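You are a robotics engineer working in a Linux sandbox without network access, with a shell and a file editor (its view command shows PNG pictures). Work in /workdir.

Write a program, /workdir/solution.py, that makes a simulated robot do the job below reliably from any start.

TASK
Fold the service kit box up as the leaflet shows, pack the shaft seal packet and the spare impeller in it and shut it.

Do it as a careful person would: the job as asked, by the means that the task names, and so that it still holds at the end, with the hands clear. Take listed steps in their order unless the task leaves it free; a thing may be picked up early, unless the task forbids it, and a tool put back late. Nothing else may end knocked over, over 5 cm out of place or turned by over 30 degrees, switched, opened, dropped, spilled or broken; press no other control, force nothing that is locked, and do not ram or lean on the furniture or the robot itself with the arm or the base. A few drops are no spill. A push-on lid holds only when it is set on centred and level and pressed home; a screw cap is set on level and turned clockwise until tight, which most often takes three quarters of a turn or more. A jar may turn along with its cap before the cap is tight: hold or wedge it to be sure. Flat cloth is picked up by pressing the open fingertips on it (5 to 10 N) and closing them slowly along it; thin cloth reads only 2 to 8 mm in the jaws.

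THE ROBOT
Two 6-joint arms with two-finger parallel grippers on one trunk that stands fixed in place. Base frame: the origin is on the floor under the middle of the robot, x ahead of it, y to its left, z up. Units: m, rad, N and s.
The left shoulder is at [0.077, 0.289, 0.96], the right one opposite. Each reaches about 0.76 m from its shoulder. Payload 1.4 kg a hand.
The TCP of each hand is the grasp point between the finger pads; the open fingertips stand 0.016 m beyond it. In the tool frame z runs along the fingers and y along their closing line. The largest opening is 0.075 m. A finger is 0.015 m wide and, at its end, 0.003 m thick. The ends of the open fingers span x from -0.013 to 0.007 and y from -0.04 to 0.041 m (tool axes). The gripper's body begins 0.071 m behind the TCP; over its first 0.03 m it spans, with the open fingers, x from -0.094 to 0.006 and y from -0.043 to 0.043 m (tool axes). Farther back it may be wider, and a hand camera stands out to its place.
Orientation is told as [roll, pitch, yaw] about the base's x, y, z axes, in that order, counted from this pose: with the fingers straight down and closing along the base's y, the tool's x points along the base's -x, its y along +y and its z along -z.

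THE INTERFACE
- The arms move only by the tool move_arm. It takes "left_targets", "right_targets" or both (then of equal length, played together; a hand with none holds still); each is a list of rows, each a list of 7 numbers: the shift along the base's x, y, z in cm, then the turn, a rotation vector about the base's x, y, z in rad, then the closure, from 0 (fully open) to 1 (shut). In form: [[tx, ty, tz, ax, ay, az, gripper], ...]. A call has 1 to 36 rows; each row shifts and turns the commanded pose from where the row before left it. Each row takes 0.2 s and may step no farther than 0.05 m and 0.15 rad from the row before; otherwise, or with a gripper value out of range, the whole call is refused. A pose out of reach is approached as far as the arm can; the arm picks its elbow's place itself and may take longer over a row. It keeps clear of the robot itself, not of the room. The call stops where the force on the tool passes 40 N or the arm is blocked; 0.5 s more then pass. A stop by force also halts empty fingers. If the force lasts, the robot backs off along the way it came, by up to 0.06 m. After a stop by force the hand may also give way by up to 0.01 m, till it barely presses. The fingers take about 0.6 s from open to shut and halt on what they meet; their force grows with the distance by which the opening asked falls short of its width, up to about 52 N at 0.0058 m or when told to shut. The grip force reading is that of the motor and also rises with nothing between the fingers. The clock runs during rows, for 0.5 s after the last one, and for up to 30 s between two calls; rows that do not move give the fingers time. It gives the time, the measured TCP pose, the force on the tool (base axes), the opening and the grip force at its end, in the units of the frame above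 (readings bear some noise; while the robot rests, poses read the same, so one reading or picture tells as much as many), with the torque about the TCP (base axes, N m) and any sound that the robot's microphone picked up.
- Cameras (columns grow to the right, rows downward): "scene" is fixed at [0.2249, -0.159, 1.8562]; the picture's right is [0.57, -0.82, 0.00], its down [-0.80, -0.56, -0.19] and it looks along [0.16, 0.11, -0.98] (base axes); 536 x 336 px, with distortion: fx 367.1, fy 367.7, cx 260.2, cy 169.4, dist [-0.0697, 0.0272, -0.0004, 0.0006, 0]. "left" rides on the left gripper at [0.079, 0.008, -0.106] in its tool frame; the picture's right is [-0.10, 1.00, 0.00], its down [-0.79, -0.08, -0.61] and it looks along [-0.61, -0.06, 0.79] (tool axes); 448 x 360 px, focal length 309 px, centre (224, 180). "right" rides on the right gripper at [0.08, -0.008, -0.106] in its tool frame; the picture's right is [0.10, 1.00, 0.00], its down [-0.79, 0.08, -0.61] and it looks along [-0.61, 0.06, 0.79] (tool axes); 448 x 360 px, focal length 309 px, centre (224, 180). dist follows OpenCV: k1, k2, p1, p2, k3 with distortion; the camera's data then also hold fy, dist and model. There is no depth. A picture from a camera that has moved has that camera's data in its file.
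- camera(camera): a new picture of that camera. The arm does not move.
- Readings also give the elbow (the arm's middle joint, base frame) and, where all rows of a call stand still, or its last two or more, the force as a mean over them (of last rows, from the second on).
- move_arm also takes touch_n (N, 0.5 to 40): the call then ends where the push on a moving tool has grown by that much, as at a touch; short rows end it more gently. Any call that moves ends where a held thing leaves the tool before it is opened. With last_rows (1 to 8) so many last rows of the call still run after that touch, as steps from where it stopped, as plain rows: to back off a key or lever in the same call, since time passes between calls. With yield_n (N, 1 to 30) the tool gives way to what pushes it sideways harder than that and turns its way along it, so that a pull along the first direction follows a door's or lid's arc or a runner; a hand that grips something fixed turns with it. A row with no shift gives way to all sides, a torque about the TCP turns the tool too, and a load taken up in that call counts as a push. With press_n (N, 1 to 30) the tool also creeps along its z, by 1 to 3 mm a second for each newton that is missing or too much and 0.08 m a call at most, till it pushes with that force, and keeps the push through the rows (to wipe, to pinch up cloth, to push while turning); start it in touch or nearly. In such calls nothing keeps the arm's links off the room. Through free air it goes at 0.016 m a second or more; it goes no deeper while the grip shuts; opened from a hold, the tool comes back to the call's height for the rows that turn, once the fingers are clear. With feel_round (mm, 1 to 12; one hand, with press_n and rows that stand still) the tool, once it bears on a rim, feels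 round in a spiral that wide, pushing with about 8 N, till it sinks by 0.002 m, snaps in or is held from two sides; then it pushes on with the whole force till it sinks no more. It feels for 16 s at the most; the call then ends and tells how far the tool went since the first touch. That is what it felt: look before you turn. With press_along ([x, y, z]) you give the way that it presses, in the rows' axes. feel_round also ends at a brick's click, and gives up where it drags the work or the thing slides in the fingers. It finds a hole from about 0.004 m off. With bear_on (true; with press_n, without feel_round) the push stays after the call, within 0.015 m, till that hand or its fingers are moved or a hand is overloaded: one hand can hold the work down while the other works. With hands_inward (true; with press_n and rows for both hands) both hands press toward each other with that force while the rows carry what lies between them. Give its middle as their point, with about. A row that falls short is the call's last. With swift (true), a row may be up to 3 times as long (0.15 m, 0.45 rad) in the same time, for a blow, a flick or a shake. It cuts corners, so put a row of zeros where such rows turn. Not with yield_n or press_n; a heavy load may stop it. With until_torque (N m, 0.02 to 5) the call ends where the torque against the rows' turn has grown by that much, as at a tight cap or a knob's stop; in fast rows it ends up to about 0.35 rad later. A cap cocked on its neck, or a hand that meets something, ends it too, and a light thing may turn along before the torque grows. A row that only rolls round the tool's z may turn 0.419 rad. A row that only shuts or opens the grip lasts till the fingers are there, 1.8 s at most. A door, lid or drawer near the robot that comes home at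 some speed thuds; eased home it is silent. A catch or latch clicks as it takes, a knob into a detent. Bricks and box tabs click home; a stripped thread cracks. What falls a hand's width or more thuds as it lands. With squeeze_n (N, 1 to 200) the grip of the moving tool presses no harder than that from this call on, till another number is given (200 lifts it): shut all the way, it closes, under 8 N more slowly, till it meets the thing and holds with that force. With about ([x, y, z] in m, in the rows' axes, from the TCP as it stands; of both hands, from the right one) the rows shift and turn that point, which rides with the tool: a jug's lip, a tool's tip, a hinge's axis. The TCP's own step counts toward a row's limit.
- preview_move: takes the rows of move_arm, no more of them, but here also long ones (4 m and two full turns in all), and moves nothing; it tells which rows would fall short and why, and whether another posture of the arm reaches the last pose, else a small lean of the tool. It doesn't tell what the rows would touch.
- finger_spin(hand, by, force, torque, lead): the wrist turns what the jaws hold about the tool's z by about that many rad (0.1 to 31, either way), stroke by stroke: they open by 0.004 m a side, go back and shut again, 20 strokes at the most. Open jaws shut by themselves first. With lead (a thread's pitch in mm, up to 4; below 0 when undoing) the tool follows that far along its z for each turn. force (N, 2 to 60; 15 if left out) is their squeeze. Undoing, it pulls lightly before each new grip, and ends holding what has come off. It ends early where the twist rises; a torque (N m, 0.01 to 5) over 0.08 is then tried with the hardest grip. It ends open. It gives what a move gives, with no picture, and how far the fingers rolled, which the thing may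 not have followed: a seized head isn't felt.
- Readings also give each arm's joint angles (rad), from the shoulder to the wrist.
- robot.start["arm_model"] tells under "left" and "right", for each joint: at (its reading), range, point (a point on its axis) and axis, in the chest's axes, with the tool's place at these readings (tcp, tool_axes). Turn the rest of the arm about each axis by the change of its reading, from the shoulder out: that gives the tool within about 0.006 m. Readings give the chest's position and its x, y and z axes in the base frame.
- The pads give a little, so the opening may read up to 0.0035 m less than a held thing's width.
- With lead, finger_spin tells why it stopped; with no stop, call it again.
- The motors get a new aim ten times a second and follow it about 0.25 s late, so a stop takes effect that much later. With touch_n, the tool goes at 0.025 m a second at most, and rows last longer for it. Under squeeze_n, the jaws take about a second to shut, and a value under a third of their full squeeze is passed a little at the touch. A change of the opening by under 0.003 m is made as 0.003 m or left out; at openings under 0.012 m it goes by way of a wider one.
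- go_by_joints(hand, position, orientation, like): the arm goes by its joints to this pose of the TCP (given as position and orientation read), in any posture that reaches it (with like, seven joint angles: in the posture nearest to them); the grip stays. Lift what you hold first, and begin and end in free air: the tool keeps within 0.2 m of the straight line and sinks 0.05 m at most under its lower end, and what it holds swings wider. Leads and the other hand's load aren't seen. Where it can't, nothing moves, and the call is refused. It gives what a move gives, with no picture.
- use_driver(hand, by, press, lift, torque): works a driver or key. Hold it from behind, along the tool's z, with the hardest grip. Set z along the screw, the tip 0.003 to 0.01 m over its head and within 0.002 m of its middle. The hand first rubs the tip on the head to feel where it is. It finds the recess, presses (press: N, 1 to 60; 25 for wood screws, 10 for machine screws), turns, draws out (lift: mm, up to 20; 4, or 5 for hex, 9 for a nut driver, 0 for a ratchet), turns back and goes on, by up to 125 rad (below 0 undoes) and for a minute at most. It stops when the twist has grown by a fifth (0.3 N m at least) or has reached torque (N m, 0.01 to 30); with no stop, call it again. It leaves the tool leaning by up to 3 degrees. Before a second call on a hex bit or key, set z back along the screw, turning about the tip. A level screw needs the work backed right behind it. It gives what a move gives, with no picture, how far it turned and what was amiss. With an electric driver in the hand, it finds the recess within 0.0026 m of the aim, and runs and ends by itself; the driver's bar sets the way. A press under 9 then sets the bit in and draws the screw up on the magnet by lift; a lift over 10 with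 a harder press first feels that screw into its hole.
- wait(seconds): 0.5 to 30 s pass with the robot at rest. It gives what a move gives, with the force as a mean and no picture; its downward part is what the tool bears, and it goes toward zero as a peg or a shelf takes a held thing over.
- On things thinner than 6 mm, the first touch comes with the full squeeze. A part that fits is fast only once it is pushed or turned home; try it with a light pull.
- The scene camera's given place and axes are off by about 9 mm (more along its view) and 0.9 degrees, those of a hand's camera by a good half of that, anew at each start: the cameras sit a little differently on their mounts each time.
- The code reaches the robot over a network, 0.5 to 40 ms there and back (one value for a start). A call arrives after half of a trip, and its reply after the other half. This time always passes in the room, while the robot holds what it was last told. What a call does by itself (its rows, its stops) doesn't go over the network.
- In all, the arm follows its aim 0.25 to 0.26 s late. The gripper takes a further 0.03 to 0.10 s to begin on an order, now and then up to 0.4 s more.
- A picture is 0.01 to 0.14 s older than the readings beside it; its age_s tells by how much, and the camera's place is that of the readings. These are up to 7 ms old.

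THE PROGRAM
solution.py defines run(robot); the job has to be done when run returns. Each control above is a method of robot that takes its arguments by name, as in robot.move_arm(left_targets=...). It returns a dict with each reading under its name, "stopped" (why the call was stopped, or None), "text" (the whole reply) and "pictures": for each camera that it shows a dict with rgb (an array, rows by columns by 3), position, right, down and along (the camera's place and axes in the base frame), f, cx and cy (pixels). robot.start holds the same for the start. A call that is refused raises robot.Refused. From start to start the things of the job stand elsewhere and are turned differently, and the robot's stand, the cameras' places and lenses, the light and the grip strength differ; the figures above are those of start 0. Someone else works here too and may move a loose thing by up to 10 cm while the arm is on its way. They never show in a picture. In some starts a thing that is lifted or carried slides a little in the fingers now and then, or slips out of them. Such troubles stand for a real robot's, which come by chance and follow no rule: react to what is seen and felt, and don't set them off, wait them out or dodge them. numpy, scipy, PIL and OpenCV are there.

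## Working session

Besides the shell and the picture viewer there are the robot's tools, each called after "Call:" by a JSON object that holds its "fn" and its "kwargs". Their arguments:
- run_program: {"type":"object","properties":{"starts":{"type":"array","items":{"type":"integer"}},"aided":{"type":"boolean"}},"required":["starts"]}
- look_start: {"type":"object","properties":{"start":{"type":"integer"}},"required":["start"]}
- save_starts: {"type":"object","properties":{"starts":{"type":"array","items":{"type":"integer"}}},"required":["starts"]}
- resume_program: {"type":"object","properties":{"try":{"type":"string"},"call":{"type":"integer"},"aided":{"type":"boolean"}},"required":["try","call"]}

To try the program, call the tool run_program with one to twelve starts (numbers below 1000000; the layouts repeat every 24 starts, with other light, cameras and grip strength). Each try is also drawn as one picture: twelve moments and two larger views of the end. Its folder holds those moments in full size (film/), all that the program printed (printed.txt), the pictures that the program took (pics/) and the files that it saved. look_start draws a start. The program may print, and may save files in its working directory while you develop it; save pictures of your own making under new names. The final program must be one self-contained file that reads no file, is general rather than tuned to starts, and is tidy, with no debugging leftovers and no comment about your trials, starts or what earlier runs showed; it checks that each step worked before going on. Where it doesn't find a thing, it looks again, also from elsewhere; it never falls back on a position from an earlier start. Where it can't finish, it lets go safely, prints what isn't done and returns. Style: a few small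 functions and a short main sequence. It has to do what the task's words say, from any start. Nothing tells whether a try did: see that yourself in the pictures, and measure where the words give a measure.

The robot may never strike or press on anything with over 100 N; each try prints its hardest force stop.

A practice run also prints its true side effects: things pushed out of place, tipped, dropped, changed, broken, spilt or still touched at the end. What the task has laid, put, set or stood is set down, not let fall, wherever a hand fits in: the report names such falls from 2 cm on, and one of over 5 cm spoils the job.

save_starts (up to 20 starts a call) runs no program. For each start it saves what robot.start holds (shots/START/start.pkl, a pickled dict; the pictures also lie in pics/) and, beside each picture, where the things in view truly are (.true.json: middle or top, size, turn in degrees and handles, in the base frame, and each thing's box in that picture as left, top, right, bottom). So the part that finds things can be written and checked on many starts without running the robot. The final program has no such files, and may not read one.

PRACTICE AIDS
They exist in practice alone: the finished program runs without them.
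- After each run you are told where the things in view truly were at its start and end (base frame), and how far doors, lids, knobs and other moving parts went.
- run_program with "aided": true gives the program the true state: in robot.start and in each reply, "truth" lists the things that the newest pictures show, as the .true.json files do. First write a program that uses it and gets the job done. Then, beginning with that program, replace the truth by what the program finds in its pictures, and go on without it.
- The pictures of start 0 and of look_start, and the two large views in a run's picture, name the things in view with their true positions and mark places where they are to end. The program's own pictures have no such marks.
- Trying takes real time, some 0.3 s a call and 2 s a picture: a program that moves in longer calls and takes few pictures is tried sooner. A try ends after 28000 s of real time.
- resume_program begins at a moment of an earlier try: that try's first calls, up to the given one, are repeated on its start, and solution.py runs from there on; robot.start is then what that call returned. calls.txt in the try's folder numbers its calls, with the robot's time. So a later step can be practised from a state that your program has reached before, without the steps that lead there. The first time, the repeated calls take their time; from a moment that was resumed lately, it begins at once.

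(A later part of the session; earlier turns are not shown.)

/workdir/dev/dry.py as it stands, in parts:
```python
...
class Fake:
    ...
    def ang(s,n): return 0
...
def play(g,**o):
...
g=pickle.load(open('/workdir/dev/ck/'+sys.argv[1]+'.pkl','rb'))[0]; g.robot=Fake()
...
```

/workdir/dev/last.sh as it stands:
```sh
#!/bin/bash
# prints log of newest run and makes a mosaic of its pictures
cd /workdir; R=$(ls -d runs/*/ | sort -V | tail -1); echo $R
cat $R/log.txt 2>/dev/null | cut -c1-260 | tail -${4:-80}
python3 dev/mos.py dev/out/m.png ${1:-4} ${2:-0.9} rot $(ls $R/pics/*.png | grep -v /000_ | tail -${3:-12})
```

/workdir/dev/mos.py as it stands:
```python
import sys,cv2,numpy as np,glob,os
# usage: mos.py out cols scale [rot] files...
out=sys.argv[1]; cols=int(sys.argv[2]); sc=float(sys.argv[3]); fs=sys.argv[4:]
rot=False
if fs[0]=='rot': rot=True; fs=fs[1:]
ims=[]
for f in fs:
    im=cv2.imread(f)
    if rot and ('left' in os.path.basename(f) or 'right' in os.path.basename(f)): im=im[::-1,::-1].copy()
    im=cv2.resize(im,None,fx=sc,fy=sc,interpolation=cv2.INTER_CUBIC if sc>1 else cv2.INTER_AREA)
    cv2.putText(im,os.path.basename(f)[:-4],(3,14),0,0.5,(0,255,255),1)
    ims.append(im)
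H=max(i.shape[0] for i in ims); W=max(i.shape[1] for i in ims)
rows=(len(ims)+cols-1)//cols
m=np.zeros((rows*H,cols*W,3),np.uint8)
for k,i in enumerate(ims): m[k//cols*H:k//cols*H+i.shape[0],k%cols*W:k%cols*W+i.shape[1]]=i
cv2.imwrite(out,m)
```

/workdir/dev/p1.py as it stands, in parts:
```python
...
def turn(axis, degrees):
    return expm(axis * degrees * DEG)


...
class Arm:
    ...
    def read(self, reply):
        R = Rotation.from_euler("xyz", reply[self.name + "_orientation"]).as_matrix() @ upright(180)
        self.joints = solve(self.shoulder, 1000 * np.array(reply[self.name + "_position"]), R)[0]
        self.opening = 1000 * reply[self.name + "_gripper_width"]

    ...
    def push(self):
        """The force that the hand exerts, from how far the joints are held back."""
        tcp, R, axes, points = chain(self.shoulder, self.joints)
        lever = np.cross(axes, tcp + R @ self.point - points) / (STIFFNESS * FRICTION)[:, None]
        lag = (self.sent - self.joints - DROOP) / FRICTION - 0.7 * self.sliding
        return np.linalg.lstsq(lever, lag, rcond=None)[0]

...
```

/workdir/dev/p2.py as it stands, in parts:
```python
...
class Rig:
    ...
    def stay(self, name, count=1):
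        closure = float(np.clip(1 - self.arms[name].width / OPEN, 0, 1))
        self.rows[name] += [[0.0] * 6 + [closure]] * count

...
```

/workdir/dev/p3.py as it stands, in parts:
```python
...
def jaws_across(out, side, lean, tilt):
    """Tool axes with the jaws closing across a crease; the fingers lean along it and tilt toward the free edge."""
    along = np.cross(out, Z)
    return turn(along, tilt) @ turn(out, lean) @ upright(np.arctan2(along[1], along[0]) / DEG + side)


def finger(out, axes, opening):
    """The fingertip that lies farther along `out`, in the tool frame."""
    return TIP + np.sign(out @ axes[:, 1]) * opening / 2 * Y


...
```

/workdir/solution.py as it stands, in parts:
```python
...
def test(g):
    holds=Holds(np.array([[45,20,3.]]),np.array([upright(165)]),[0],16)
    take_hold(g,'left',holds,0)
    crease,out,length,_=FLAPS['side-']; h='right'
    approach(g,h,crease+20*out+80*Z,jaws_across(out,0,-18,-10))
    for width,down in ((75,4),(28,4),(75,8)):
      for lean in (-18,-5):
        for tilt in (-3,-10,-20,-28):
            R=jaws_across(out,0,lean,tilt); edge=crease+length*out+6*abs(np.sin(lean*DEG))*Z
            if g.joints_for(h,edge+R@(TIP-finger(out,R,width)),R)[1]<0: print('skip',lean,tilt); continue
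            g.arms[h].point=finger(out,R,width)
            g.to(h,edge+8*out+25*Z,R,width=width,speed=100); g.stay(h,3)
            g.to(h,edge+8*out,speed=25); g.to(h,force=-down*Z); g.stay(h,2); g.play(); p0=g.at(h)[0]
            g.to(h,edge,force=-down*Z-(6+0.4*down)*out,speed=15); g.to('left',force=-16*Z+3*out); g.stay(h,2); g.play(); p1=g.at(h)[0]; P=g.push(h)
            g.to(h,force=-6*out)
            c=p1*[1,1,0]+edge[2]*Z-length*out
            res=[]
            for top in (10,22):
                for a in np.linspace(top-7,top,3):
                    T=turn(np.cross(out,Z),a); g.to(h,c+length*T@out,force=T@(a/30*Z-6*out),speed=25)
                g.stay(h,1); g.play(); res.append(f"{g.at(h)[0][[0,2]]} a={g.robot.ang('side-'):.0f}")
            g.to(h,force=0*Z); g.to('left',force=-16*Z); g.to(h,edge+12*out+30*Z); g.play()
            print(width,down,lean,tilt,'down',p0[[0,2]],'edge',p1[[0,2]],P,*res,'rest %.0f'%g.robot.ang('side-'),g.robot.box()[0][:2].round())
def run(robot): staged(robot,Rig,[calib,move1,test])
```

```bash
cd /workdir; dev/last.sh 4 0.9 12 120 2>&1 | grep -v '^    \|^  File'
```

```text
runs/056_start21/
resume (np.float64(0.0005999999999999339), '/workdir/dev/ck/055_start21_move1.key')
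75 4 -18 -3 down [-148.8    2.4] edge [-135.7    2.9] [ 7.3  1.2 -4.6] [-135.3    7.2] a=3 [-134.9   13.6] a=10 rest 0 [432.  67.]
75 4 -18 -10 down [-147.9    2.4] edge [-135.8    3.4] [ 7.8  1.5 -4.6] [-135.7    6.7] a=2 [-135.1   12.9] a=9 rest 0 [433.  67.]
75 4 -18 -20 down [-147.9    2.9] edge [-136.8    3.5] [ 8.   1.8 -4.9] [-136.4    7.6] a=2 [-93.2  35.5] a=0 rest 0 [433.  67.]
75 4 -18 -28 down [-148.4    2.9] edge [-137.6    3.7] [ 8.5  2.4 -5.6] [-137.2    7.9] a=3 [-92.3  42.7] a=1 rest 1 [433.  67.]
75 4 -5 -3 down [-147.8    1.1] edge [-134.3    1.5] [ 7.1  1.4 -5.2] [-133.7    7. ] a=5 [-133.1   11.3] a=10 rest 0 [434.  67.]
75 4 -5 -10 down [-147.7    1.6] edge [-134.3    2.3] [ 7.2  1.3 -4.5] [-133.7    7.1] a=4 [-133.2   12.2] a=9 rest 0 [434.  67.]
75 4 -5 -20 down [-147.9    1.7] edge [-134.9    2.8] [ 8.   2.  -6.5] [-134.6    7.1] a=4 [-86.   42.5] a=1 rest 1 [434.  67.]
75 4 -5 -28 down [-148.8    1.8] edge [-135.2    3. ] [ 9.   2.5 -7.7] [-134.7    7.5] a=4 [-88.3  45.6] a=0 rest 0 [434.  67.]
28 4 -18 -3 down [-147.9    3.6] edge [-133.2    3.8] [ 7.2  1.9 -6.4] [-132.6    9.7] a=5 [-132.1   14.4] a=10 rest 0 [435.  67.]
28 4 -18 -10 down [-147.6    2.8] edge [-133.6    3.5] [ 8.1  2.7 -6.6] [-133.1    7.8] a=3 [-89.6  34.8] a=0 rest 0 [435.  67.]
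28 4 -18 -20 down [-148.3    3.2] edge [-134.7    4. ] [ 8.8  3.7 -7.9] [-133.8    7.8] a=2 [-89.7  41.4] a=0 rest 0 [435.  67.]
28 4 -18 -28 down [-149.2    3.1] edge [-135.1    4. ] [ 9.7  3.8 -7. ] [-134.3    8.9] a=4 [-92.9  42.8] a=1 rest 1 [435.  67.]
28 4 -5 -3 down [-148.3    2.2] edge [-132.2    2.5] [ 7.2  1.8 -5.7] [-131.4    8.4] a=5 [-83.9  30. ] a=0 rest 0 [435.  67.]
28 4 -5 -10 down [-147.     1.4] edge [-132.6    2.8] [ 7.3  1.8 -5.4] [-131.9    6.2] a=3 [-85.3  37.2] a=0 rest 0 [435.  68.]
28 4 -5 -20 down [-148.3    1.9] edge [-133.6    3. ] [ 8.5  2.5 -7.2] [-132.9    7.7] a=4 [-85.8  45.5] a=1 rest 1 [435.  68.]
28 4 -5 -28 down [-149.5    2. ] edge [-99.2  22.1] [ 3.8  1.5 -4.1] [-51.3  41.3] a=0 [-53.9  46.6] a=0 rest 0 [435.  67.]
75 8 -18 -3 down [-148.     1.8] edge [-132.5    2.3] [ 8.8  1.9 -8.9] [-132.1    8.8] a=5 [-86.5  32. ] a=0 rest 0 [436.  67.]
75 8 -18 -10 down [-148.1    2. ] edge [-133.    3.] [ 9.4  2.5 -9.1] [-132.6    8.5] a=4 [-87.5  33.4] a=0 rest 0 [436.  67.]
75 8 -18 -20 down [-148.9    2.3] edge [-134.     3.3] [ 10.3   3.5 -10.8] [-133.5    9.5] a=4 [-86.   43.2] a=0 rest 0 [436.  67.]
75 8 -18 -28 down [-148.9    2.3] edge [-134.6    3.4] [ 10.8   4.  -11.3] [-134.     9.9] a=5 [-88.2  43.8] a=1 rest 1 [436.  67.]
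75 8 -5 -3 down [-147.9    0.8] edge [-131.8    1.4] [ 8.8  2.1 -9.8] [-131.     8.8] a=8 [-129.8   14.1] a=13 rest 1 [436.  67.]
75 8 -5 -10 down [-148.2    1.2] edge [-131.5    1.8] [ 8.8  2.  -9. ] [-131.     8.3] a=7 [-83.3  32.8] a=2 rest 2 [437.  68.]
75 8 -5 -20 down [-148.6    1.2] edge [-132.2    2.3] [ 9.4  2.3 -9.6] [-130.8    8.9] a=8 [-129.6   16.2] a=16 rest 2 [437.  68.]
75 8 -5 -28 down [-150.3    1.3] edge [-132.5    2.9] [  9.6   2.7 -10.5] [-131.5   10.4] a=8 [-85.6  48.4] a=3 rest 3 [438.  68.]
167 == test box[438  68 741] 33 t0 s-=3 | est[437.3  53.7 741.7  30.3] 
```

```bash
cd /workdir; grep -H "lifted\|at edge\|^side\|^flap\|^wing\|^inner" runs/03[1-9]*/log.txt runs/04[0-8]*/log.txt | cut -c6-170 | head -50
```

```text
039_start21/log.txt:    raise Stuck("the " + panel + " could not be lifted")
039_start21/log.txt:p1.Stuck: the side+ could not be lifted
042_start21/log.txt:    raise Stuck("the " + panel + " could not be lifted")
042_start21/log.txt:p1.Stuck: the side+ could not be lifted
048_start21/log.txt:side+ (45, 180, -36, -14)
048_start21/log.txt:[38 71s] at edge l:[135.2  43.9   3.6] P[-6.7 -0.3 -4. ] w75.0 g0.4 box[445  76 741] 19 t0 
048_start21/log.txt:[39 79s] lifted l:[59.3 57.7 13.8] P[0.1 0.7 3.3] w75.0 g0.0 box[436  78 741] 23 t0 
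048_start21/log.txt:[40 83s] at edge l:[125.5  45.7   3.6] P[-5.8 -0.7 -5.2] w75.0 g0.2 box[436  78 741] 23 t0 
048_start21/log.txt:[42 92s] lifted l:[50.7 59.8 15.6] P[0.  0.7 3.4] w75.0 g0.1 box[426  81 741] 29 t0 
048_start21/log.txt:[43 96s] at edge l:[121.3  46.    3.8] P[-5.5 -0.3 -4. ] w75.0 g0.0 box[426  81 741] 29 t0 
048_start21/log.txt:[45 105s] lifted l:[45.2 62.6 16.2] P[-0.   0.2  2.2] w75.0 g0.0 box[420  82 741] 33 t0 
048_start21/log.txt:    raise Stuck("the " + panel + " could not be lifted")
048_start21/log.txt:p1.Stuck: the side+ could not be lifted
```

```bash
cd /workdir; for r in 033 034 035 036 037 038 039 040 041 042; do echo "== $r"; cut -c1-200 runs/${r}_start21/log.txt | grep -v '^    \|^  File' | head -14; done 2>&1 | head -90
```

```text
== 033
resume (np.float64(0.00040000000000001146), '/workdir/dev/ck/030_start21_drag.key')
0.9772727272727273
1 (18, 200, 65, 8) t-2.7 z-3.0 w66.2 g3.9 x-12.2 t-2.8 | t-0.1 a3.2 w66.2 g4.1 | t4.4 a0.5 w65.4 g0.1 | t9.4 a0.5 w65.3 g0.1
1 (18, 200, 65, 18) t-2.8 z-2.6 w65.7 g0.0 x-11.0 t-2.6 | t0.1 a1.9 w65.7 g0.9 | t4.7 a1.4 w65.4 g0.1 | t9.4 a1.4 w65.3 g0.2
1 (18, 200, 65, 30) t-3.0 z-2.1 w65.7 g2.1 x-10.9 t-2.4 | t0.5 a4.0 w65.8 g2.5 | t4.4 a0.8 w65.3 g0.1 | t9.6 a0.8 w65.1 g0.3
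1 (26, 9, 0, 8) t-2.6 z-4.0 w72.9 g7.8 x-17.8 t-2.5 | t0.4 a4.0 w72.8 g6.6 | t4.5 a9.7 w70.5 g11.5 | t8.9 a16.4 w69.9 g8.1
1 (26, 9, 0, 18) t-2.4 z-4.1 w70.3 g6.4 x-15.2 t-2.3 | t0.3 a6.1 w68.0 g12.8 | t4.3 a11.5 w67.7 g10.2 | t9.0 a17.9 w67.3 g8.1
1 (26, 9, 0, 30) t-2.6 z-5.1 w69.9 g6.7 x-17.1 t-2.3 | t0.9 a9.6 w67.9 g11.7 | t5.1 a15.5 w67.3 g10.6 | t9.6 a21.7 w67.0 g6.5
1 (20, 7, 0, 8) t-2.4 z-3.3 w72.3 g5.2 x-15.3 t-2.5 | t0.1 a10.2 w68.8 g8.2 | t4.8 a16.7 w68.3 g5.1 | t9.7 a22.9 w65.3 g7.7
1 (20, 7, 0, 18) t-3.0 z-2.8 w67.1 g8.1 x-12.0 t-2.3 | t0.2 a11.9 w67.0 g6.5 | t4.8 a18.0 w66.6 g4.5 | t9.6 a24.0 w63.4 g5.4
1 (20, 7, 0, 30) t-3.1 z-2.4 w66.7 g9.0 x-12.5 t-2.0 | t0.6 a14.3 w66.6 g7.7 | t4.9 a20.1 w66.0 g5.4 | t9.5 a25.7 w63.2 g8.3
1 (26, 12, 0, 8) t-2.6 z-4.4 w71.4 g12.4 x-16.6 t-2.6 | t0.0 a15.3 w71.1 g9.7 | t4.6 a21.9 w68.3 g11.1 | t9.4 a28.7 w65.3 g9.2
1 (26, 12, 0, 18) t-2.5 z-4.1 w68.6 g11.7 x-14.2 t-2.1 | t0.0 a16.0 w68.4 g9.8 | t4.5 a22.2 w65.7 g9.8 | t9.4 a28.6 w62.7 g9.4
1 (26, 12, 0, 30) t-2.4 z-5.4 w67.3 g9.4 x-13.5 t-2.1 | t0.1 a16.7 w67.0 g8.0 | t4.4 a23.0 w64.4 g10.0 | t9.3 a29.2 w61.5 g9.7
== 034
resume (np.float64(0.00040000000000001146), '/workdir/dev/ck/030_start21_drag.key')
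left [ 0.7  1.3 32.5] z [-0.6 -5.  -8.6] x [-0.3  8.7 -5. ] hold [-35. -63.   3.] [ 4.8  1.3 -8.7] [-8.4 -2.2 -5. ]
looks 0.9694656488549618 0.975609756097561
[39 74s] pinched l:[71.2 49.9  2.6] P[  0.1   0.8 -20.7] w68.0 g6.2 box[445  75 741] 18 t0 
   ! 40 ['stops so far: 1', 'stopped in row 36 (left hand): the arm was blocked (hand on something outside); the commanded pose is now the measured one']
Traceback (most recent call last):
p1.Stuck: a move was cut short: stopped in row 36 (left hand): the arm was blocked (hand on something outside); the commanded pose is now the measured one

[40 82s] failed l:[ 47.6  48.4 -13.5] P[-0.3  0.2  0.7] w0.0 g45.5 r:[-33.7 -61.8   6.8] P[  0.6   0.3 -19. ] w75.0 g0.1 box[446  76 741] 18 t0  | est[448.7  63.6 742.6  17.1] 
== 035
resume (np.float64(0.00040000000000001146), '/workdir/dev/ck/030_start21_drag.key')
left [ 0.7  1.3 32.5] z [-0.6 -5.  -8.6] x [-0.3  8.7 -5. ] hold [-35. -63.   3.] [ 4.8  1.3 -8.7] [-8.4 -2.2 -5. ]
looks 0.9696969696969697 0.975609756097561
[39 74s] pinched l:[70.  50.   2.2] P[ -0.1   1.1 -20.2] w67.9 g8.7 box[445  75 741] 18 t0 
[40 75s] t4 [ 1.1 -3.6 -0.7] l:[66.9 49.3  1.5] P[ -0.2   0.6 -23.7] w67.5 g7.3 box[445  75 741] 18 t0 s+=8
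[41 77s] t10 [ 1.3 -7.9  0.2] l:[59.7 50.3  0.5] P[  0.1   0.9 -23.9] w54.6 g0.0 box[445  75 741] 18 t0 
[42 78s] t16 [  1.5 -12.3  -0.2] l:[53.  51.6 -1.5] P[  0.7   0.8 -24.7] w40.4 g0.1 box[445  75 741] 18 t0 
[43 78s] t22 [  1.9 -17.2  -1. ] l:[45.3 52.3 -5.3] P[  1.    1.4 -23.6] w23.8 g0.1 box[445  75 741] 18 t0 
[44 80s] t28 [  2.4 -21.8  -3. ] l:[ 35.3  53.2 -11.7] P[  1.4   2.1 -22.6] w0.0 g36.9 box[445  75 741] 18 t0 
[45 81s] t34 [  2.6 -27.6  -3.3] l:[ 36.2  53.7 -14.9] P[  2.5   1.3 -24.9] w0.0 g36.4 box[445  75 741] 18 t0 
   ! 46 ['stops so far: 1', 'stopped in row 2 (left hand): the arm was blocked (hand on something outside); the commanded pose is now the measured one']
Traceback (most recent call last):
p1.Stuck: a move was cut short: stopped in row 2 (left hand): the arm was blocked (hand on something outside); the commanded pose is now the measured one

== 036
resume (np.float64(0.00040000000000001146), '/workdir/dev/ck/030_start21_drag.key')
0.9875
(24, 10, 0, 30) t-2.3 z-3.8 w65.7 g8.5 x-12.7 t-2.2 | t0.3 a3.3 x-16.0 w65.4 g7.3 | t3.3 a7.1 x-17.3 w65.3 g6.6 | t6.5 a0.1 x-24.0 w51.7 g0.1
(24, 10, 0, 18) t-2.4 z-3.7 w68.6 g7.5 x-15.1 t-2.2 | t0.4 a3.4 x-17.1 w68.5 g5.9 | t4.2 a8.6 x-17.3 w66.0 g9.4 | t7.4 a13.0 x-19.1 w65.9 g8.4
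(24, 10, 0, 6) t-2.7 z-3.5 w68.4 g12.2 x-14.8 t-2.4 | t0.1 a3.7 x-16.1 w68.3 g11.1 | t3.8 a8.7 x-17.3 w68.1 g8.8 | t7.3 a13.7 x-18.4 w67.9 g7.6
(24, 10, 1, 30) t-2.7 z-3.3 w69.9 g8.8 x-16.9 t-2.1 | t0.7 a4.0 x-18.5 w69.8 g7.4 | t3.6 a8.0 x-20.6 w68.5 g9.8 | t7.4 a12.6 x-21.7 w67.1 g8.7
(24, 10, 1, 18) t-2.3 z-3.6 w67.1 g9.9 x-13.3 t-2.2 | t0.2 a3.2 x-15.0 w67.0 g9.2 | t3.4 a7.7 x-16.9 w67.0 g8.3 | t6.9 a12.7 x-18.6 w66.6 g6.8
(24, 10, 1, 6) t-2.6 z-3.7 w70.5 g11.4 x-15.7 t-2.6 | t0.2 a3.8 x-17.3 w70.2 g11.1 | t3.4 a8.2 x-18.1 w69.9 g9.7 | t7.3 a13.7 x-19.1 w69.6 g7.7
(24, 6, 0, 30) t-2.7 z-3.3 w69.2 g9.2 x-14.9 t-2.0 | t0.0 a3.0 x-18.5 w69.0 g8.1 | t3.8 a8.0 x-19.5 w68.8 g6.6 | t6.0 a0.1 x-27.1 w51.6 g0.1
(24, 6, 0, 18) t-2.3 z-3.9 w72.2 g3.6 x-15.9 t-2.2 | t0.1 a0.0 x-22.0 w57.2 g4.3 | t2.3 a0.1 x-29.4 w42.0 g0.7 | t4.9 a0.1 x-37.0 w27.2 g0.0
(24, 6, 0, 6) t-2.6 z-3.5 w73.3 g9.9 x-18.0 t-2.6 | t0.3 a3.9 x-19.6 w73.1 g9.7 | t3.6 a8.7 x-20.3 w72.9 g8.0 | t7.5 a14.4 x-21.7 w72.5 g5.7
(16, 6, 0, 30) t-2.7 z-2.2 w67.5 g6.6 x-11.9 t-2.1 | t0.7 a3.6 x-13.9 w67.3 g5.4 | t4.6 a8.1 x-14.4 w67.1 g5.1 | t7.1 a0.1 x-21.0 w51.2 g0.1
(16, 6, 0, 18) t-2.4 z-2.4 w69.9 g6.3 x-14.3 t-2.2 | t0.5 a3.4 x-16.0 w69.9 g5.3 | t4.2 a8.6 x-16.4 w69.7 g3.6 | t6.9 a0.1 x-24.5 w50.1 g0.0
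(16, 6, 0, 6) t-2.6 z-2.5 w72.5 g6.3 x-16.5 t-2.5 | t0.5 a4.2 x-18.2 w72.5 g5.4 | t3.9 a9.0 x-18.9 w72.3 g3.4 | t6.4 a0.1 x-29.6 w47.1 g0.0
== 037
resume (np.float64(0.00040000000000001146), '/workdir/dev/ck/030_start21_drag.key')
0.9875
(24, 10, 0, 30) t-2.3 z-3.8 w65.7 g8.5 x-12.7 t-2.2 | t7.4 a11.9 x-17.3 w62.7 g8.9 | t7.4 a11.9 x-17.3 w62.7 g9.1 | t7.4 a11.9 x-17.3 w62.7 g9.3 [445.  76.]
(24, 10, 0, 12) t-2.4 z-3.8 w67.0 g11.8 x-13.1 t-2.4 | t6.6 a12.2 x-17.3 w66.6 g9.3 | t6.6 a12.2 x-17.2 w66.6 g9.1 | t6.6 a12.2 x-17.2 w66.6 g9.0 [445.  76.]
   ! 52 ['stops so far: 1', 'stopped in row 5 (left hand): the arm was blocked (hand on something outside); the commanded pose is now the measured one']
Traceback (most recent call last):
p1.Stuck: a move was cut short: stopped in row 5 (left hand): the arm was blocked (hand on something outside); the commanded pose is now the measured one

[52 103s] failed l:[73.8 44.2  5.9] P[ 0.1 -0.1 -0.4] w62.4 g0.0 r:[-31.6 -61.7   7.3] P[  0.5   0.4 -18.9] w75.0 g0.1 box[446  76 741] 18 t0  | est[448.7  63.5 742.5  17.1] 
== 038
resume (np.float64(0.00040000000000001146), '/workdir/dev/ck/030_start21_drag.key')
   ! 42 ['stops so far: 1', 'stopped in row 5 (left hand): the arm was blocked (hand on something outside); the commanded pose is now the measured one']
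70 30 0 F 32 lag [-110.7   53.8  -84.5] 149.3 0.43 [  0.2  18.3  10.1  13.3 -11.6   0.4] read [-2.9, 0.4, 30.4] stopped in row 5 (left hand): the arm was blocked (hand on something
   ! 43 ['stops so far: 1']
   ! 44 ['stops so far: 1']
   ! 45 ['stops so far: 1']
   ! 46 ['stops so far: 1']
   ! 47 ['stops so far: 1']
   ! 48 ['stops so far: 1']
   ! 49 ['stops so far: 2', 'stopped in row 4 (left hand): the arm was blocked (hand on something outside); the commanded pose is now the measured one']
70 30 -0.2 F 24 lag [-112.    34.8  -68.3] 135.7 0.42 [-0.7 15.3  9.8 15.7 -2.6 -2.9] read [-3.6, 2.6, 29.0] stopped in row 4 (left hand): the arm was blocked (hand on something
   ! 50 ['stops so far: 2']
   ! 51 ['stops so far: 2']
   ! 52 ['stops so far: 2']
== 039
resume (np.float64(0.00040000000000001146), '/workdir/dev/ck/030_start21_drag.key')
left [ 0.7  1.3 32.5] z [-0.6 -5.  -8.6] x [-0.3  8.7 -5. ] hold [-35. -63.   3.] [ 4.8  1.3 -8.7] [-8.4 -2.2 -5. ]
looks 0.9692307692307692 0.9518072289156626
[39 74s] pinched 21 l:[72.3 49.5  2.9] P[ -0.1   0.6 -18.2] w64.0 g7.7 box[445  75 741] 18 t0 
[40 75s] tilted l:[64.  50.4  1.6] P[ -0.1   1.5 -19.5] w45.9 g0.0 box[445  75 741] 18 t0 
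[41 78s] opened l:[79.1 45.9 13.9] P[0.3 0.6 0.3] w74.6 g0.1 box[445  75 741] 18 t0 
[43 84s] pinched 21 l:[73.2 48.   3.3] P[ -0.4   0.9 -18.1] w62.9 g9.5 box[445  75 741] 18 t0 
[44 87s] tilted l:[62.5 48.6  0.9] P[ -0.1   1.9 -18.7] w38.0 g0.0 box[445  75 741] 18 t0 
[45 90s] opened l:[80.8 46.  13.3] P[ 0.   0.4 -0.3] w75.0 g0.1 box[445  75 741] 18 t0 
```

```bash
cd /workdir; for r in 028 029 031 032 047; do echo "== $r"; cut -c1-230 runs/${r}_start21/log.txt | grep -v '^    \|^  File' | head -16; done 2>&1 | head -70
```

```text
== 028
right hand would fall short: row 9, 10, 11 (row 9: the arm would meet the robot's body; short by 0.011 m and 0.0 rad; no clear posture reaches the last pose from here; it does with the tool turned by [-0.279, 0.262, -0.367] rad ab
every row is in reach
right hand would fall short: row 6, 7, 8, 9, 10, 11 (row 6: the arm would meet the robot's body; short by 0.005 m and 0.0 rad; no clear posture reaches the last pose from here)
right hand would fall short: row 10, 11 (row 10: the arm would meet the robot's body; short by 0.006 m and 0.0 rad; no clear posture reaches the last pose from here; it does with the tool turned by [-0.227, 0.122, 0.035] rad about
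every row is in reach
every row is in reach
34.43250322341919
[2 8s] == probe box[501  55 741] 19 t0  | est[  0.   0. 740.   0.] 
== 029
right hand would fall short: row 15, 16, 17 (row 15: the arm would meet the other arm; short by 0.021 m and 0.0 rad; another posture of the arm reaches the last pose)
every row is in reach
right hand would fall short: row 17 (row 17: the arm would meet the other arm; short by 0.012 m and 0.0 rad; another posture of the arm reaches the last pose)
right hand would fall short: row 13, 14, 15, 16, 17 (row 13: the arm would meet the other arm; short by 0.015 m and 0.0 rad; another posture of the arm reaches the last pose)
95.23284673690796
[2 12s] == probe box[501  55 741] 19 t0  | est[  0.   0. 740.   0.] 
== 031
resume (np.float64(0.00040000000000001146), '/workdir/dev/ck/030_start21_drag.key')
0.9772727272727273
1 (18, -4, 0, 20, 14, 12) t-2.9 z-2.6 w59.9 x-6.1 t-2.4 | t-0.1 a2.9 w59.8 | t4.7 a8.4 w58.2 | t10.6 a13.5 w50.4 | t10.6 a13.5 w50.4
1 (18, -3, 1, 18, 14, 12) t-3.0 z-2.9 w60.1 x-8.4 t-2.9 | t0.3 a3.2 w58.4 | t5.1 a8.9 w58.2 | t9.7 a0.0 w26.7 | t7.7 a0.0 w0.0
1 (18, -5, 1, 18, 14, 12) t-4.9 z-1.3 w51.0 x1.5 t-3.4 | t0.2 a3.1 w47.7 | t5.2 a7.7 w47.7 | t7.4 a0.0 w7.5 | t6.8 a0.0 w0.0
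1 (18, -5, 1, 14, 10, 12) t-4.8 z-0.8 w52.3 x0.9 t-3.4 | t0.1 a3.1 w50.3 | t5.0 a8.0 w50.2 | t10.2 a12.1 w47.8 | t10.3 a12.1 w47.8
1 (18, -5, 1, 25, 20, 12) t-5.4 z-2.8 w51.2 x0.0 t-3.7 | t0.4 a3.6 w47.8 | t5.0 a8.4 w47.2 | t9.7 a13.2 w47.2 | t9.7 a13.2 w47.2
1 (18, -5, 1, 18, 14, 5) t-5.3 z-1.3 w47.7 x6.0 t-3.5 | t-0.0 a2.8 w45.0 | t3.9 a0.0 w27.8 | t7.0 a0.0 w0.0 | t7.0 a0.0 w0.0
1 (8, -5, 1, 18, 14, 12) t-4.7 z-1.8 w57.5 x-3.7 t-3.3 | t0.6 a4.1 w52.6 | t5.7 a9.2 w48.8 | t10.5 a13.9 w48.8 | t10.5 a13.9 w48.6
1 (30, -5, 1, 18, 14, 12) t-4.5 z-1.5 w53.6 x-1.7 t-3.3 | t0.8 a3.6 w51.0 | t5.7 a8.8 w50.6 | t10.0 a13.3 w50.4 | t10.0 a13.3 w50.4
0.8901098901098901
-1 (18, -4, 0, 20, 14, 12) t-1.1 z-1.7 w55.6 x-1.3 t-1.4 | t-0.1 a1.4 w54.3 | t4.7 a6.5 w54.3 | t9.4 a11.6 w52.6 | t9.4 a11.6 w52.6
-1 (18, -3, 1, 18, 14, 12) t-2.2 z1.4 w54.2 x-2.8 t-2.1 | t0.2 a1.8 w52.6 | t4.8 a6.7 w52.6 | t10.0 a12.1 w51.0 | t10.0 a12.1 w51.0
-1 (18, -5, 1, 18, 14, 12) t-4.1 z2.5 w51.0 x4.0 t-2.5 | t0.1 a1.8 w46.0 | t4.8 a6.4 w46.0 | t9.4 a10.0 w46.0 | t7.4 a0.0 w10.7
-1 (18, -5, 1, 14, 10, 12) t-4.7 z3.1 w52.6 x2.4 t-2.7 | t0.1 a1.9 w46.7 | t4.8 a6.7 w46.5 | t7.6 a0.0 w9.0 | t6.9 a0.0 w0.0
-1 (18, -5, 1, 25, 20, 12) t-3.2 z-2.5 w53.6 x5.9 t-1.9 | t0.2 a1.4 w47.5 | t4.4 a5.5 w47.1 | t9.2 a10.5 w47.1 | t9.2 a10.5 w47.1
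== 032
resume (np.float64(0.00040000000000001146), '/workdir/dev/ck/030_start21_drag.key')
0.9772727272727273
1 (18, -8, 4, 7) | [47.2 -1.3  1.3] P[-8.6  0.4 -3.1] a0.0 | [40.6  6.7  1.7] P[-6.1 -0.6  1.2] a0.1 | [-0.9  6.9  5.7] P[-1.  -0.1 -0.1] a-0.0
1 (18, -8, 4, 4) | [42.7 -2.5  1.1] P[-5.   0.6 -3.5] a-0.0 | [31.3  0.4  2.5] P[-2.   0.5  2. ] a-0.0 | [20.7  3.6  5.1] P[-0.6  0.   0.9] a-0.0
1 (18, -8, 2, 7) | [28.7 -1.3  2. ] P[-5.1  0.4 -2.7] a-0.0 | [28.3  1.7  3.3] P[-4.4  0.2  0.3] a-0.0 | [-0.5  5.   5.3] P[-1.   0.2 -0.2] a-0.0
1 (18, -8, 7, 10) | [14.4  5.2  1.1] P[-9.6  0.1 -9. ] a-0.1 | [16.3  5.6  1.9] P[-5.9 -0.2 -0.7] a-0.0 | [14.6  7.1  2.6] P[-6.  -0.3 -0.3] a-0.0
Traceback (most recent call last):
p1.Stuck: a pose is out of the left arm's reach

[51 98s] failed l:[144.8  39.9  20.6] P[-7.   5.6 23.8] w75.0 g0.0 r:[-38.9 -60.7   2.1] P[  1.4   0.9 -14.7] w0.3 g1.5 box[414  76 741] 34 t0  | est[448.3  63.  742.4  17.1] 
== 047
resume (np.float64(0.00040000000000001146), '/workdir/dev/ck/030_start21_drag.key')
0.0
('A', -6, 6, 8) h0.3 [6.5 0. ] [ 5.  -0.1] [ 1.3 -0.3] P[ 0.1 -8.4 -2.1] | [1.5 4.4] a0.0 | [1.2 8.3] a0.0 [445.  75.]
('A', -6, 18, 8) h0.3 [6.8 0. ] [4.8 0.1] [1.2 0.1] P[ 0.  -8.2 -3.2] | [1.2 5.1] a0.1 | [ 0.9 10.6] a0.1 [445.  75.]
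('A', -6, 30, 8) h0.3 [ 7.5 -0.3] [5.2 0.1] [3.1 0.2] P[ 1.6 -8.  -7.7] | [1.4 6.2] a0.1 | [ 1.2 10.9] a0.1 [445.  75.]
('A', -20, 6, 8) h1.0 [ 7.3 -0.4] [ 4.8 -0.2] [ 1.4 -0.1] P[-0.3 -8.5 -5.3] | [1.6 4.1] a0.1 | [ 1.2 10.3] a0.1 [445.  75.]
('A', -20, 18, 8) h1.0 [ 7.2 -0.3] [ 5.8 -0.1] [1.5 0.3] P[ 0.5 -8.5 -6.6] | [1.6 4.7] a0.0 | [1.3 9.8] a0.0 [445.  75.]
('A', -20, 30, 8) h1.0 [6.9 0.1] [5. 0.] [1.2 0.3] P[ 2.1 -8.6 -8.6] | [1.6 5.7] a-0.0 | [ 1.2 10.8] a-0.0 [445.  75.]
('A', -12, 24, 5) h0.6 [6.3 0.1] [4.9 0.1] [3.7 0.3] P[ 0.8 -5.5 -6.5] | [2.2 5.7] a0.0 | [ 2.2 11.1] a0.0 [445.  75.]
('A', -12, 24, 11) h0.6 [6.5 0.1] [ 4.8 -0. ] [0.1 0.3] P[  0.9 -10.9  -6.3] | [-0.1  5.9] a0.0 | [-0.1 10. ] a0.0 [445.  75.]
('B', 5, 10, 8) h1.0 [ 7.6 -0.3] [ 4.4 -0.3] [1.4 0.1] P[ 0.7 -8.7 -7.3] | [1.6 4.8] a0.5 | [1.4 9.6] a1.2 [445.  75.]
('B', 5, 28, 8) h0.0 [ 5.9 -0.8] [ 3.7 -0.6] [1.2 0.2] P[  3.3  -9.3 -10.7] | [1.5 6.3] a1.2 | [ 1.1 11.1] a1.7 [445.  74.]
('B', -8, 10, 8) h1.7 [ 6.5 -0.2] [3.4 0.1] [1.1 0.5] P[ 0.4 -9.7 -7.6] | [1.1 6. ] a1.1 | [ 0.9 10.8] a1.1 [445.  74.]
('B', -8, 28, 8) h1.7 [ 5.1 -0.7] [ 2.9 -0.2] [0.5 0.5] P[  2.9 -10.4  -9.8] | [0.8 5.9] a1.0 | [0.5 9.5] a1.0 [445.  74.]
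('B', -20, 10, 8) h0.0 [5.6 0.8] [3.6 1.5] [-24.7   6.3] P[-0.9  0.4  2. ] | [-51.1  19.3] a-0.1 | [-52.   23.5] a-0.1 [445.  74.]
('B', -20, 28, 8) h0.0 [4.9 0.7] [2.7 0.9] [-0.2  2.4] P[  4.4 -12.3 -12.2] | [-30.   10.7] a-0.1 | [-31.6  14.7] a-0.1 [445.  74.]
```

```bash
cd /workdir; python3 - <<'E'
s=open('solution.py').read()
i=s.index("    for width,down in"); j=s.index("def run(")
s=s[:i]+'''    for width,down,lean,tilt,N in ((75,4,-5,-20,6),(75,4,-5,-3,6),(75,4,-5,-20,3.5),(75,4,-5,-10,9),(75,4,-5,5,6)):
            R=jaws_across(out,0,lean,tilt); edge=crease+length*out+6*abs(np.sin(lean*DEG))*Z
            if tilt>0: width=10
            g.arms[h].point=finger(out,R,width)
            g.to(h,edge+8*out+25*Z,R,width=width,speed=100); g.stay(h,3)
            g.to(h,edge+8*out,speed=25); g.to(h,force=-down*Z); g.stay(h,2); g.play(); p0=g.at(h)[0]
            g.to(h,edge,force=-down*Z-(N+0.4*down)*out,speed=15); g.to('left',force=-16*Z+N/2*out); g.stay(h,2); g.play(); p1=g.at(h)[0]; P=g.push(h)
            g.to(h,force=-N*out)
            c=p1*[1,1,0]+edge[2]*Z-length*out
            print(width,down,lean,tilt,N,'down',p0,'edge',p1,P)
            for a in np.arange(0,30,3):
                T=turn(np.cross(out,Z),a); g.to(h,c+length*T@out,force=T@(a/30*Z-N*out),speed=25); g.play()
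                A=g.robot.ang('side-'); p,Rr=g.at(h); print(' .',a,p,g.push(h),'a%.1f'%A,'slip%.1f'%(p[2]-p1[2]-length*np.sin(A*DEG)),'tilt%.1f'%(np.arcsin(Rr[:,2]@out)/DEG))
                if A>15 or p[0]>-120: break
            g.to(h,force=0*Z); g.to('left',force=-16*Z); g.to(h,edge+12*out+30*Z); g.play()
'''+s[j:]
open('solution.py','w').write(s)
E
python3 dev/dry.py 055_start21_move1 test 2>&1 | tail -2
```

```text
 . 27 [-134.2   -0.1   24.8] [ 5.8 -0.  -1.1] a0.0 slip24.3 tilt5.1
== test 0.1
```

Call:
{"fn": "resume_program", "kwargs": {"try": "055_start21", "call": 41, "aided": true}}

```text
start 21: the program ran to its end; ended at 132 s after 42 calls; force stops 0; side effects: kit box is still touched; picture: runs/057_start21/film.png
truly, at the start (base frame, m): service kit box middle [0.501, 0.055, 0.741], turned 19.0 degrees; shaft seal packet middle [0.767, -0.179, 0.749], turned -83.0 degrees; service kit box inside top [0.5, 0.056, 0.743], turned 19.0 degrees; spare impeller middle [0.632, -0.221, 0.748], turned -42.0 degrees; service kit box lid flap middle [0.407, 0.334, 0.741], turned to 0.0 degrees (shut 90.0, open 0.0); service kit box left front ear middle [0.426, -0.079, 0.741], turned to -0.0 degrees (shut 90.0, open 0.0); service kit box lid middle [0.436, 0.245, 0.741], turned to 0.0 degrees (shut 90.0, open 0.0); service kit box left side middle [0.393, 0.018, 0.741], turned to -0.0 degrees (shut 90.0, open 0.0); service kit box left lid wing middle [0.339, 0.216, 0.741], turned to 0.0 degrees (shut 90.0, open 0.0); service kit box right lid wing middle [0.532, 0.281, 0.741], turned to 0.0 degrees (shut 90.0, open 0.0); service kit box inner wall middle [0.552, -0.1, 0.741], turned to -0.0 degrees (shut 90.0, open 0.0);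 service kit box wall top middle [0.543, -0.072, 0.741], turned to -0.0 degrees (shut 90.0, open 0.0); service kit box front wall middle [0.534, -0.043, 0.741], turned to -0.0 degrees (shut 90.0, open 0.0); service kit box left back ear middle [0.361, 0.116, 0.741], turned to 0.0 degrees (shut 90.0, open 0.0); service kit box back wall middle [0.468, 0.152, 0.741], turned to -0.0 degrees (shut 90.0, open 0.0); service kit box right back ear middle [0.575, 0.188, 0.741], turned to 0.0 degrees (shut 90.0, open 0.0)
truly, at the end (base frame, m): service kit box middle [0.434, 0.067, 0.741], turned 32.0 degrees; shaft seal packet middle [0.767, -0.179, 0.749], turned -83.0 degrees; service kit box inside top [0.433, 0.069, 0.743], turned 32.0 degrees; spare impeller middle [0.632, -0.221, 0.748], turned -42.0 degrees; service kit box left side middle [0.338, 0.008, 0.742], turned to 0.7 degrees (shut 90.0, open 0.0); service kit box right side middle [0.53, 0.127, 0.742], turned to 0.1 degrees (shut 90.0, open 0.0); service kit box back wall middle [0.379, 0.155, 0.742], turned to 0.1 degrees (shut 90.0, open 0.0); service kit box left front ear middle [0.392, -0.079, 0.742], turned to -0.0 degrees (shut 90.0, open 0.0); service kit box left back ear middle [0.283, 0.095, 0.742], turned to 0.2 degrees (shut 90.0, open 0.0); service kit box right back ear middle [0.475, 0.214, 0.742], turned to 0.1 degrees (shut 90.0, open 0.0); service kit box front wall middle [0.488, -0.02, 0.742], turned to 0.1 degrees (shut 90.0, open 0.0); service kit box right front ear middle [0.584, 0.04, 0.742], turned to 0.1 degrees (shut 90.0, open 0.0); service kit box wall top middle [0.504, -0.046, 0.742], turned to -0.0 degrees (shut 90.0, open 0.0); service kit box lid middle [0.327, 0.238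, 0.742], turned to -0.1 degrees (shut 90.0, open 0.0); service kit box inner wall middle [0.52, -0.071, 0.742], turned to -0.0 degrees (shut 90.0, open 0.0); service kit box right lid wing middle [0.412, 0.295, 0.742], turned to 0.0 degrees (shut 90.0, open 0.0)
truly, parts that move: service kit box lid flap turns from 90 (shut) to 0 (open) degrees: 0 at the start, 0 to 0 on the way, 0 at the end; service kit box left front ear turns from 90 (shut) to 0 (open) degrees: -0 at the start, -0 to -0 on the way, -0 at the end; service kit box lid turns from 90 (shut) to 0 (open) degrees: 0 at the start, -0.1 to 0 on the way, -0.1 at the end; service kit box left side turns from 90 (shut) to 0 (open) degrees: -0 at the start, -0 to 14.4 on the way, 0.7 at the end; service kit box left lid wing turns from 90 (shut) to 0 (open) degrees: 0 at the start, 0 to 0.1 on the way, 0.1 at the end; service kit box right lid wing turns from 90 (shut) to 0 (open) degrees: 0 at the start, 0 to 0 on the way, 0 at the end; service kit box inner wall turns from 90 (shut) to 0 (open) degrees: -0 at the start, -0 to -0 on the way, -0 at the end; service kit box wall top turns from 90 (shut) to 0 (open) degrees: -0 at the start, -0 to -0 on the way, -0 at the end
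```

```bash
cd /workdir; dev/last.sh 4 0.9 12 120 2>&1 | grep -v '^    \|^  File'
```

```text
runs/057_start21/
resume (np.float64(0.0005999999999999339), '/workdir/dev/ck/055_start21_move1.key')
75 4 -5 -20 6 down [-148.6   -1.1    1.2] edge [-136.9   -4.7    1.8] [ 7.2  0.9 -3.4]
 . 0 [-136.8   -4.6    2.5] [ 6.3  0.3 -0.3] a0.2 slip0.5 tilt-19.7
 . 3 [-136.1   -4.7    3.7] [ 6.1  0.2 -0.3] a0.5 slip1.4 tilt-19.7
 . 6 [-136.1   -4.7    4.1] [ 5.5 -0.1  0.4] a0.7 slip1.6 tilt-19.7
 . 9 [-136.5   -4.7    5.1] [ 5.  -0.5  1.2] a1.8 slip1.7 tilt-19.7
 . 12 [-136.2   -4.5    7.4] [ 5.5 -0.3  0.7] a4.5 slip1.4 tilt-19.2
 . 15 [-136.    -4.9    9.3] [ 5.1 -0.5  0.8] a6.1 slip1.8 tilt-19.3
 . 18 [-90.2  -4.9  36.1] [ 2.4  0.8 -2.7] a0.5 slip33.9 tilt-28.1
75 4 -5 -3 6 down [-149.    -1.5    0.7] edge [-134.9   -3.     1.3] [ 7.1  0.9 -4.1]
 . 0 [-134.9   -2.6    1.8] [ 6.3  0.3 -0.7] a0.3 slip0.2 tilt-2.6
 . 3 [-134.4   -2.6    3. ] [ 6.   0.1 -0. ] a0.6 slip1.2 tilt-2.7
 . 6 [-134.4   -2.7    3.2] [ 5.9 -0.1  0.3] a0.7 slip1.3 tilt-2.6
 . 9 [-134.4   -2.7    4.4] [ 5.7 -0.3  0.9] a2.3 slip1.0 tilt-2.6
 . 12 [-134.2   -2.9    5.8] [ 5.6 -0.4  1.1] a3.5 slip1.2 tilt-2.6
 . 15 [-134.1   -2.9    7.3] [ 5.4 -0.6  1.4] a5.1 slip1.2 tilt-2.6
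 . 18 [-134.    -3.     8.4] [ 5.2 -0.8  1.8] a6.4 slip1.1 tilt-2.6
 . 21 [-133.6   -3.1    9.8] [ 5.2 -0.8  1.9] a8.2 slip0.8 tilt-2.4
 . 24 [-132.9   -2.9   14.3] [ 5.7 -0.5  0.7] a13.1 slip0.8 tilt-1.9
 . 27 [-132.9   -3.1   15.4] [ 5.5 -0.7  1.1] a14.4 slip0.7 tilt-1.8
75 4 -5 -20 3.5 down [-148.5   -1.8    1.1] edge [-137.1   -4.5    1.7] [ 5.1  1.3 -5.3]
 . 0 [-137.1   -4.2    2.2] [ 4.4  0.9 -2.7] a0.0 slip0.5 tilt-19.6
 . 3 [-136.4   -4.4    3.4] [ 3.9  0.5 -1.4] a0.5 slip1.3 tilt-19.6
 . 6 [-136.3   -4.3    3.7] [ 3.3  0.1 -0.4] a0.8 slip1.3 tilt-19.6
 . 9 [-136.5   -4.5    6.5] [ 3.3  0.1 -0.5] a3.2 slip1.8 tilt-19.5
 . 12 [-108.8   -3.6   23.9] [ 1.8  0.7 -2.5] a1.1 slip21.2 tilt-24.7
75 4 -5 -10 9 down [-148.6   -1.6    0.9] edge [-133.1   -4.5    1.9] [10.3  1.7 -5.6]
 . 0 [-133.2   -3.6    2.5] [ 9.1  0.4 -0.9] a2.8 slip-2.0 tilt-9.9
 . 3 [-133.    -3.7    4.2] [ 9.1  0.2 -0.7] a4.2 slip-1.6 tilt-9.8
 . 6 [-132.8   -3.7    4.6] [ 8.9  0.1 -0.7] a4.7 slip-1.6 tilt-9.7
   ! 83 ['stopped in row 1 (right hand): the arm was blocked (hand on something outside); the commanded pose is now the measured one']
Traceback (most recent call last):
p1.Stuck: a move was cut short: stopped in row 1 (right hand): the arm was blocked (hand on something outside); the commanded pose is now the measured one

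83 failed l:43,19,3 P-4,1,-17 w75.0 g0 r:-143,-3,4 P0,0,-0 w75.0 g0 box[434  67 741] 32 t0 | est[436.3  56.1 742.   30.4] 
```

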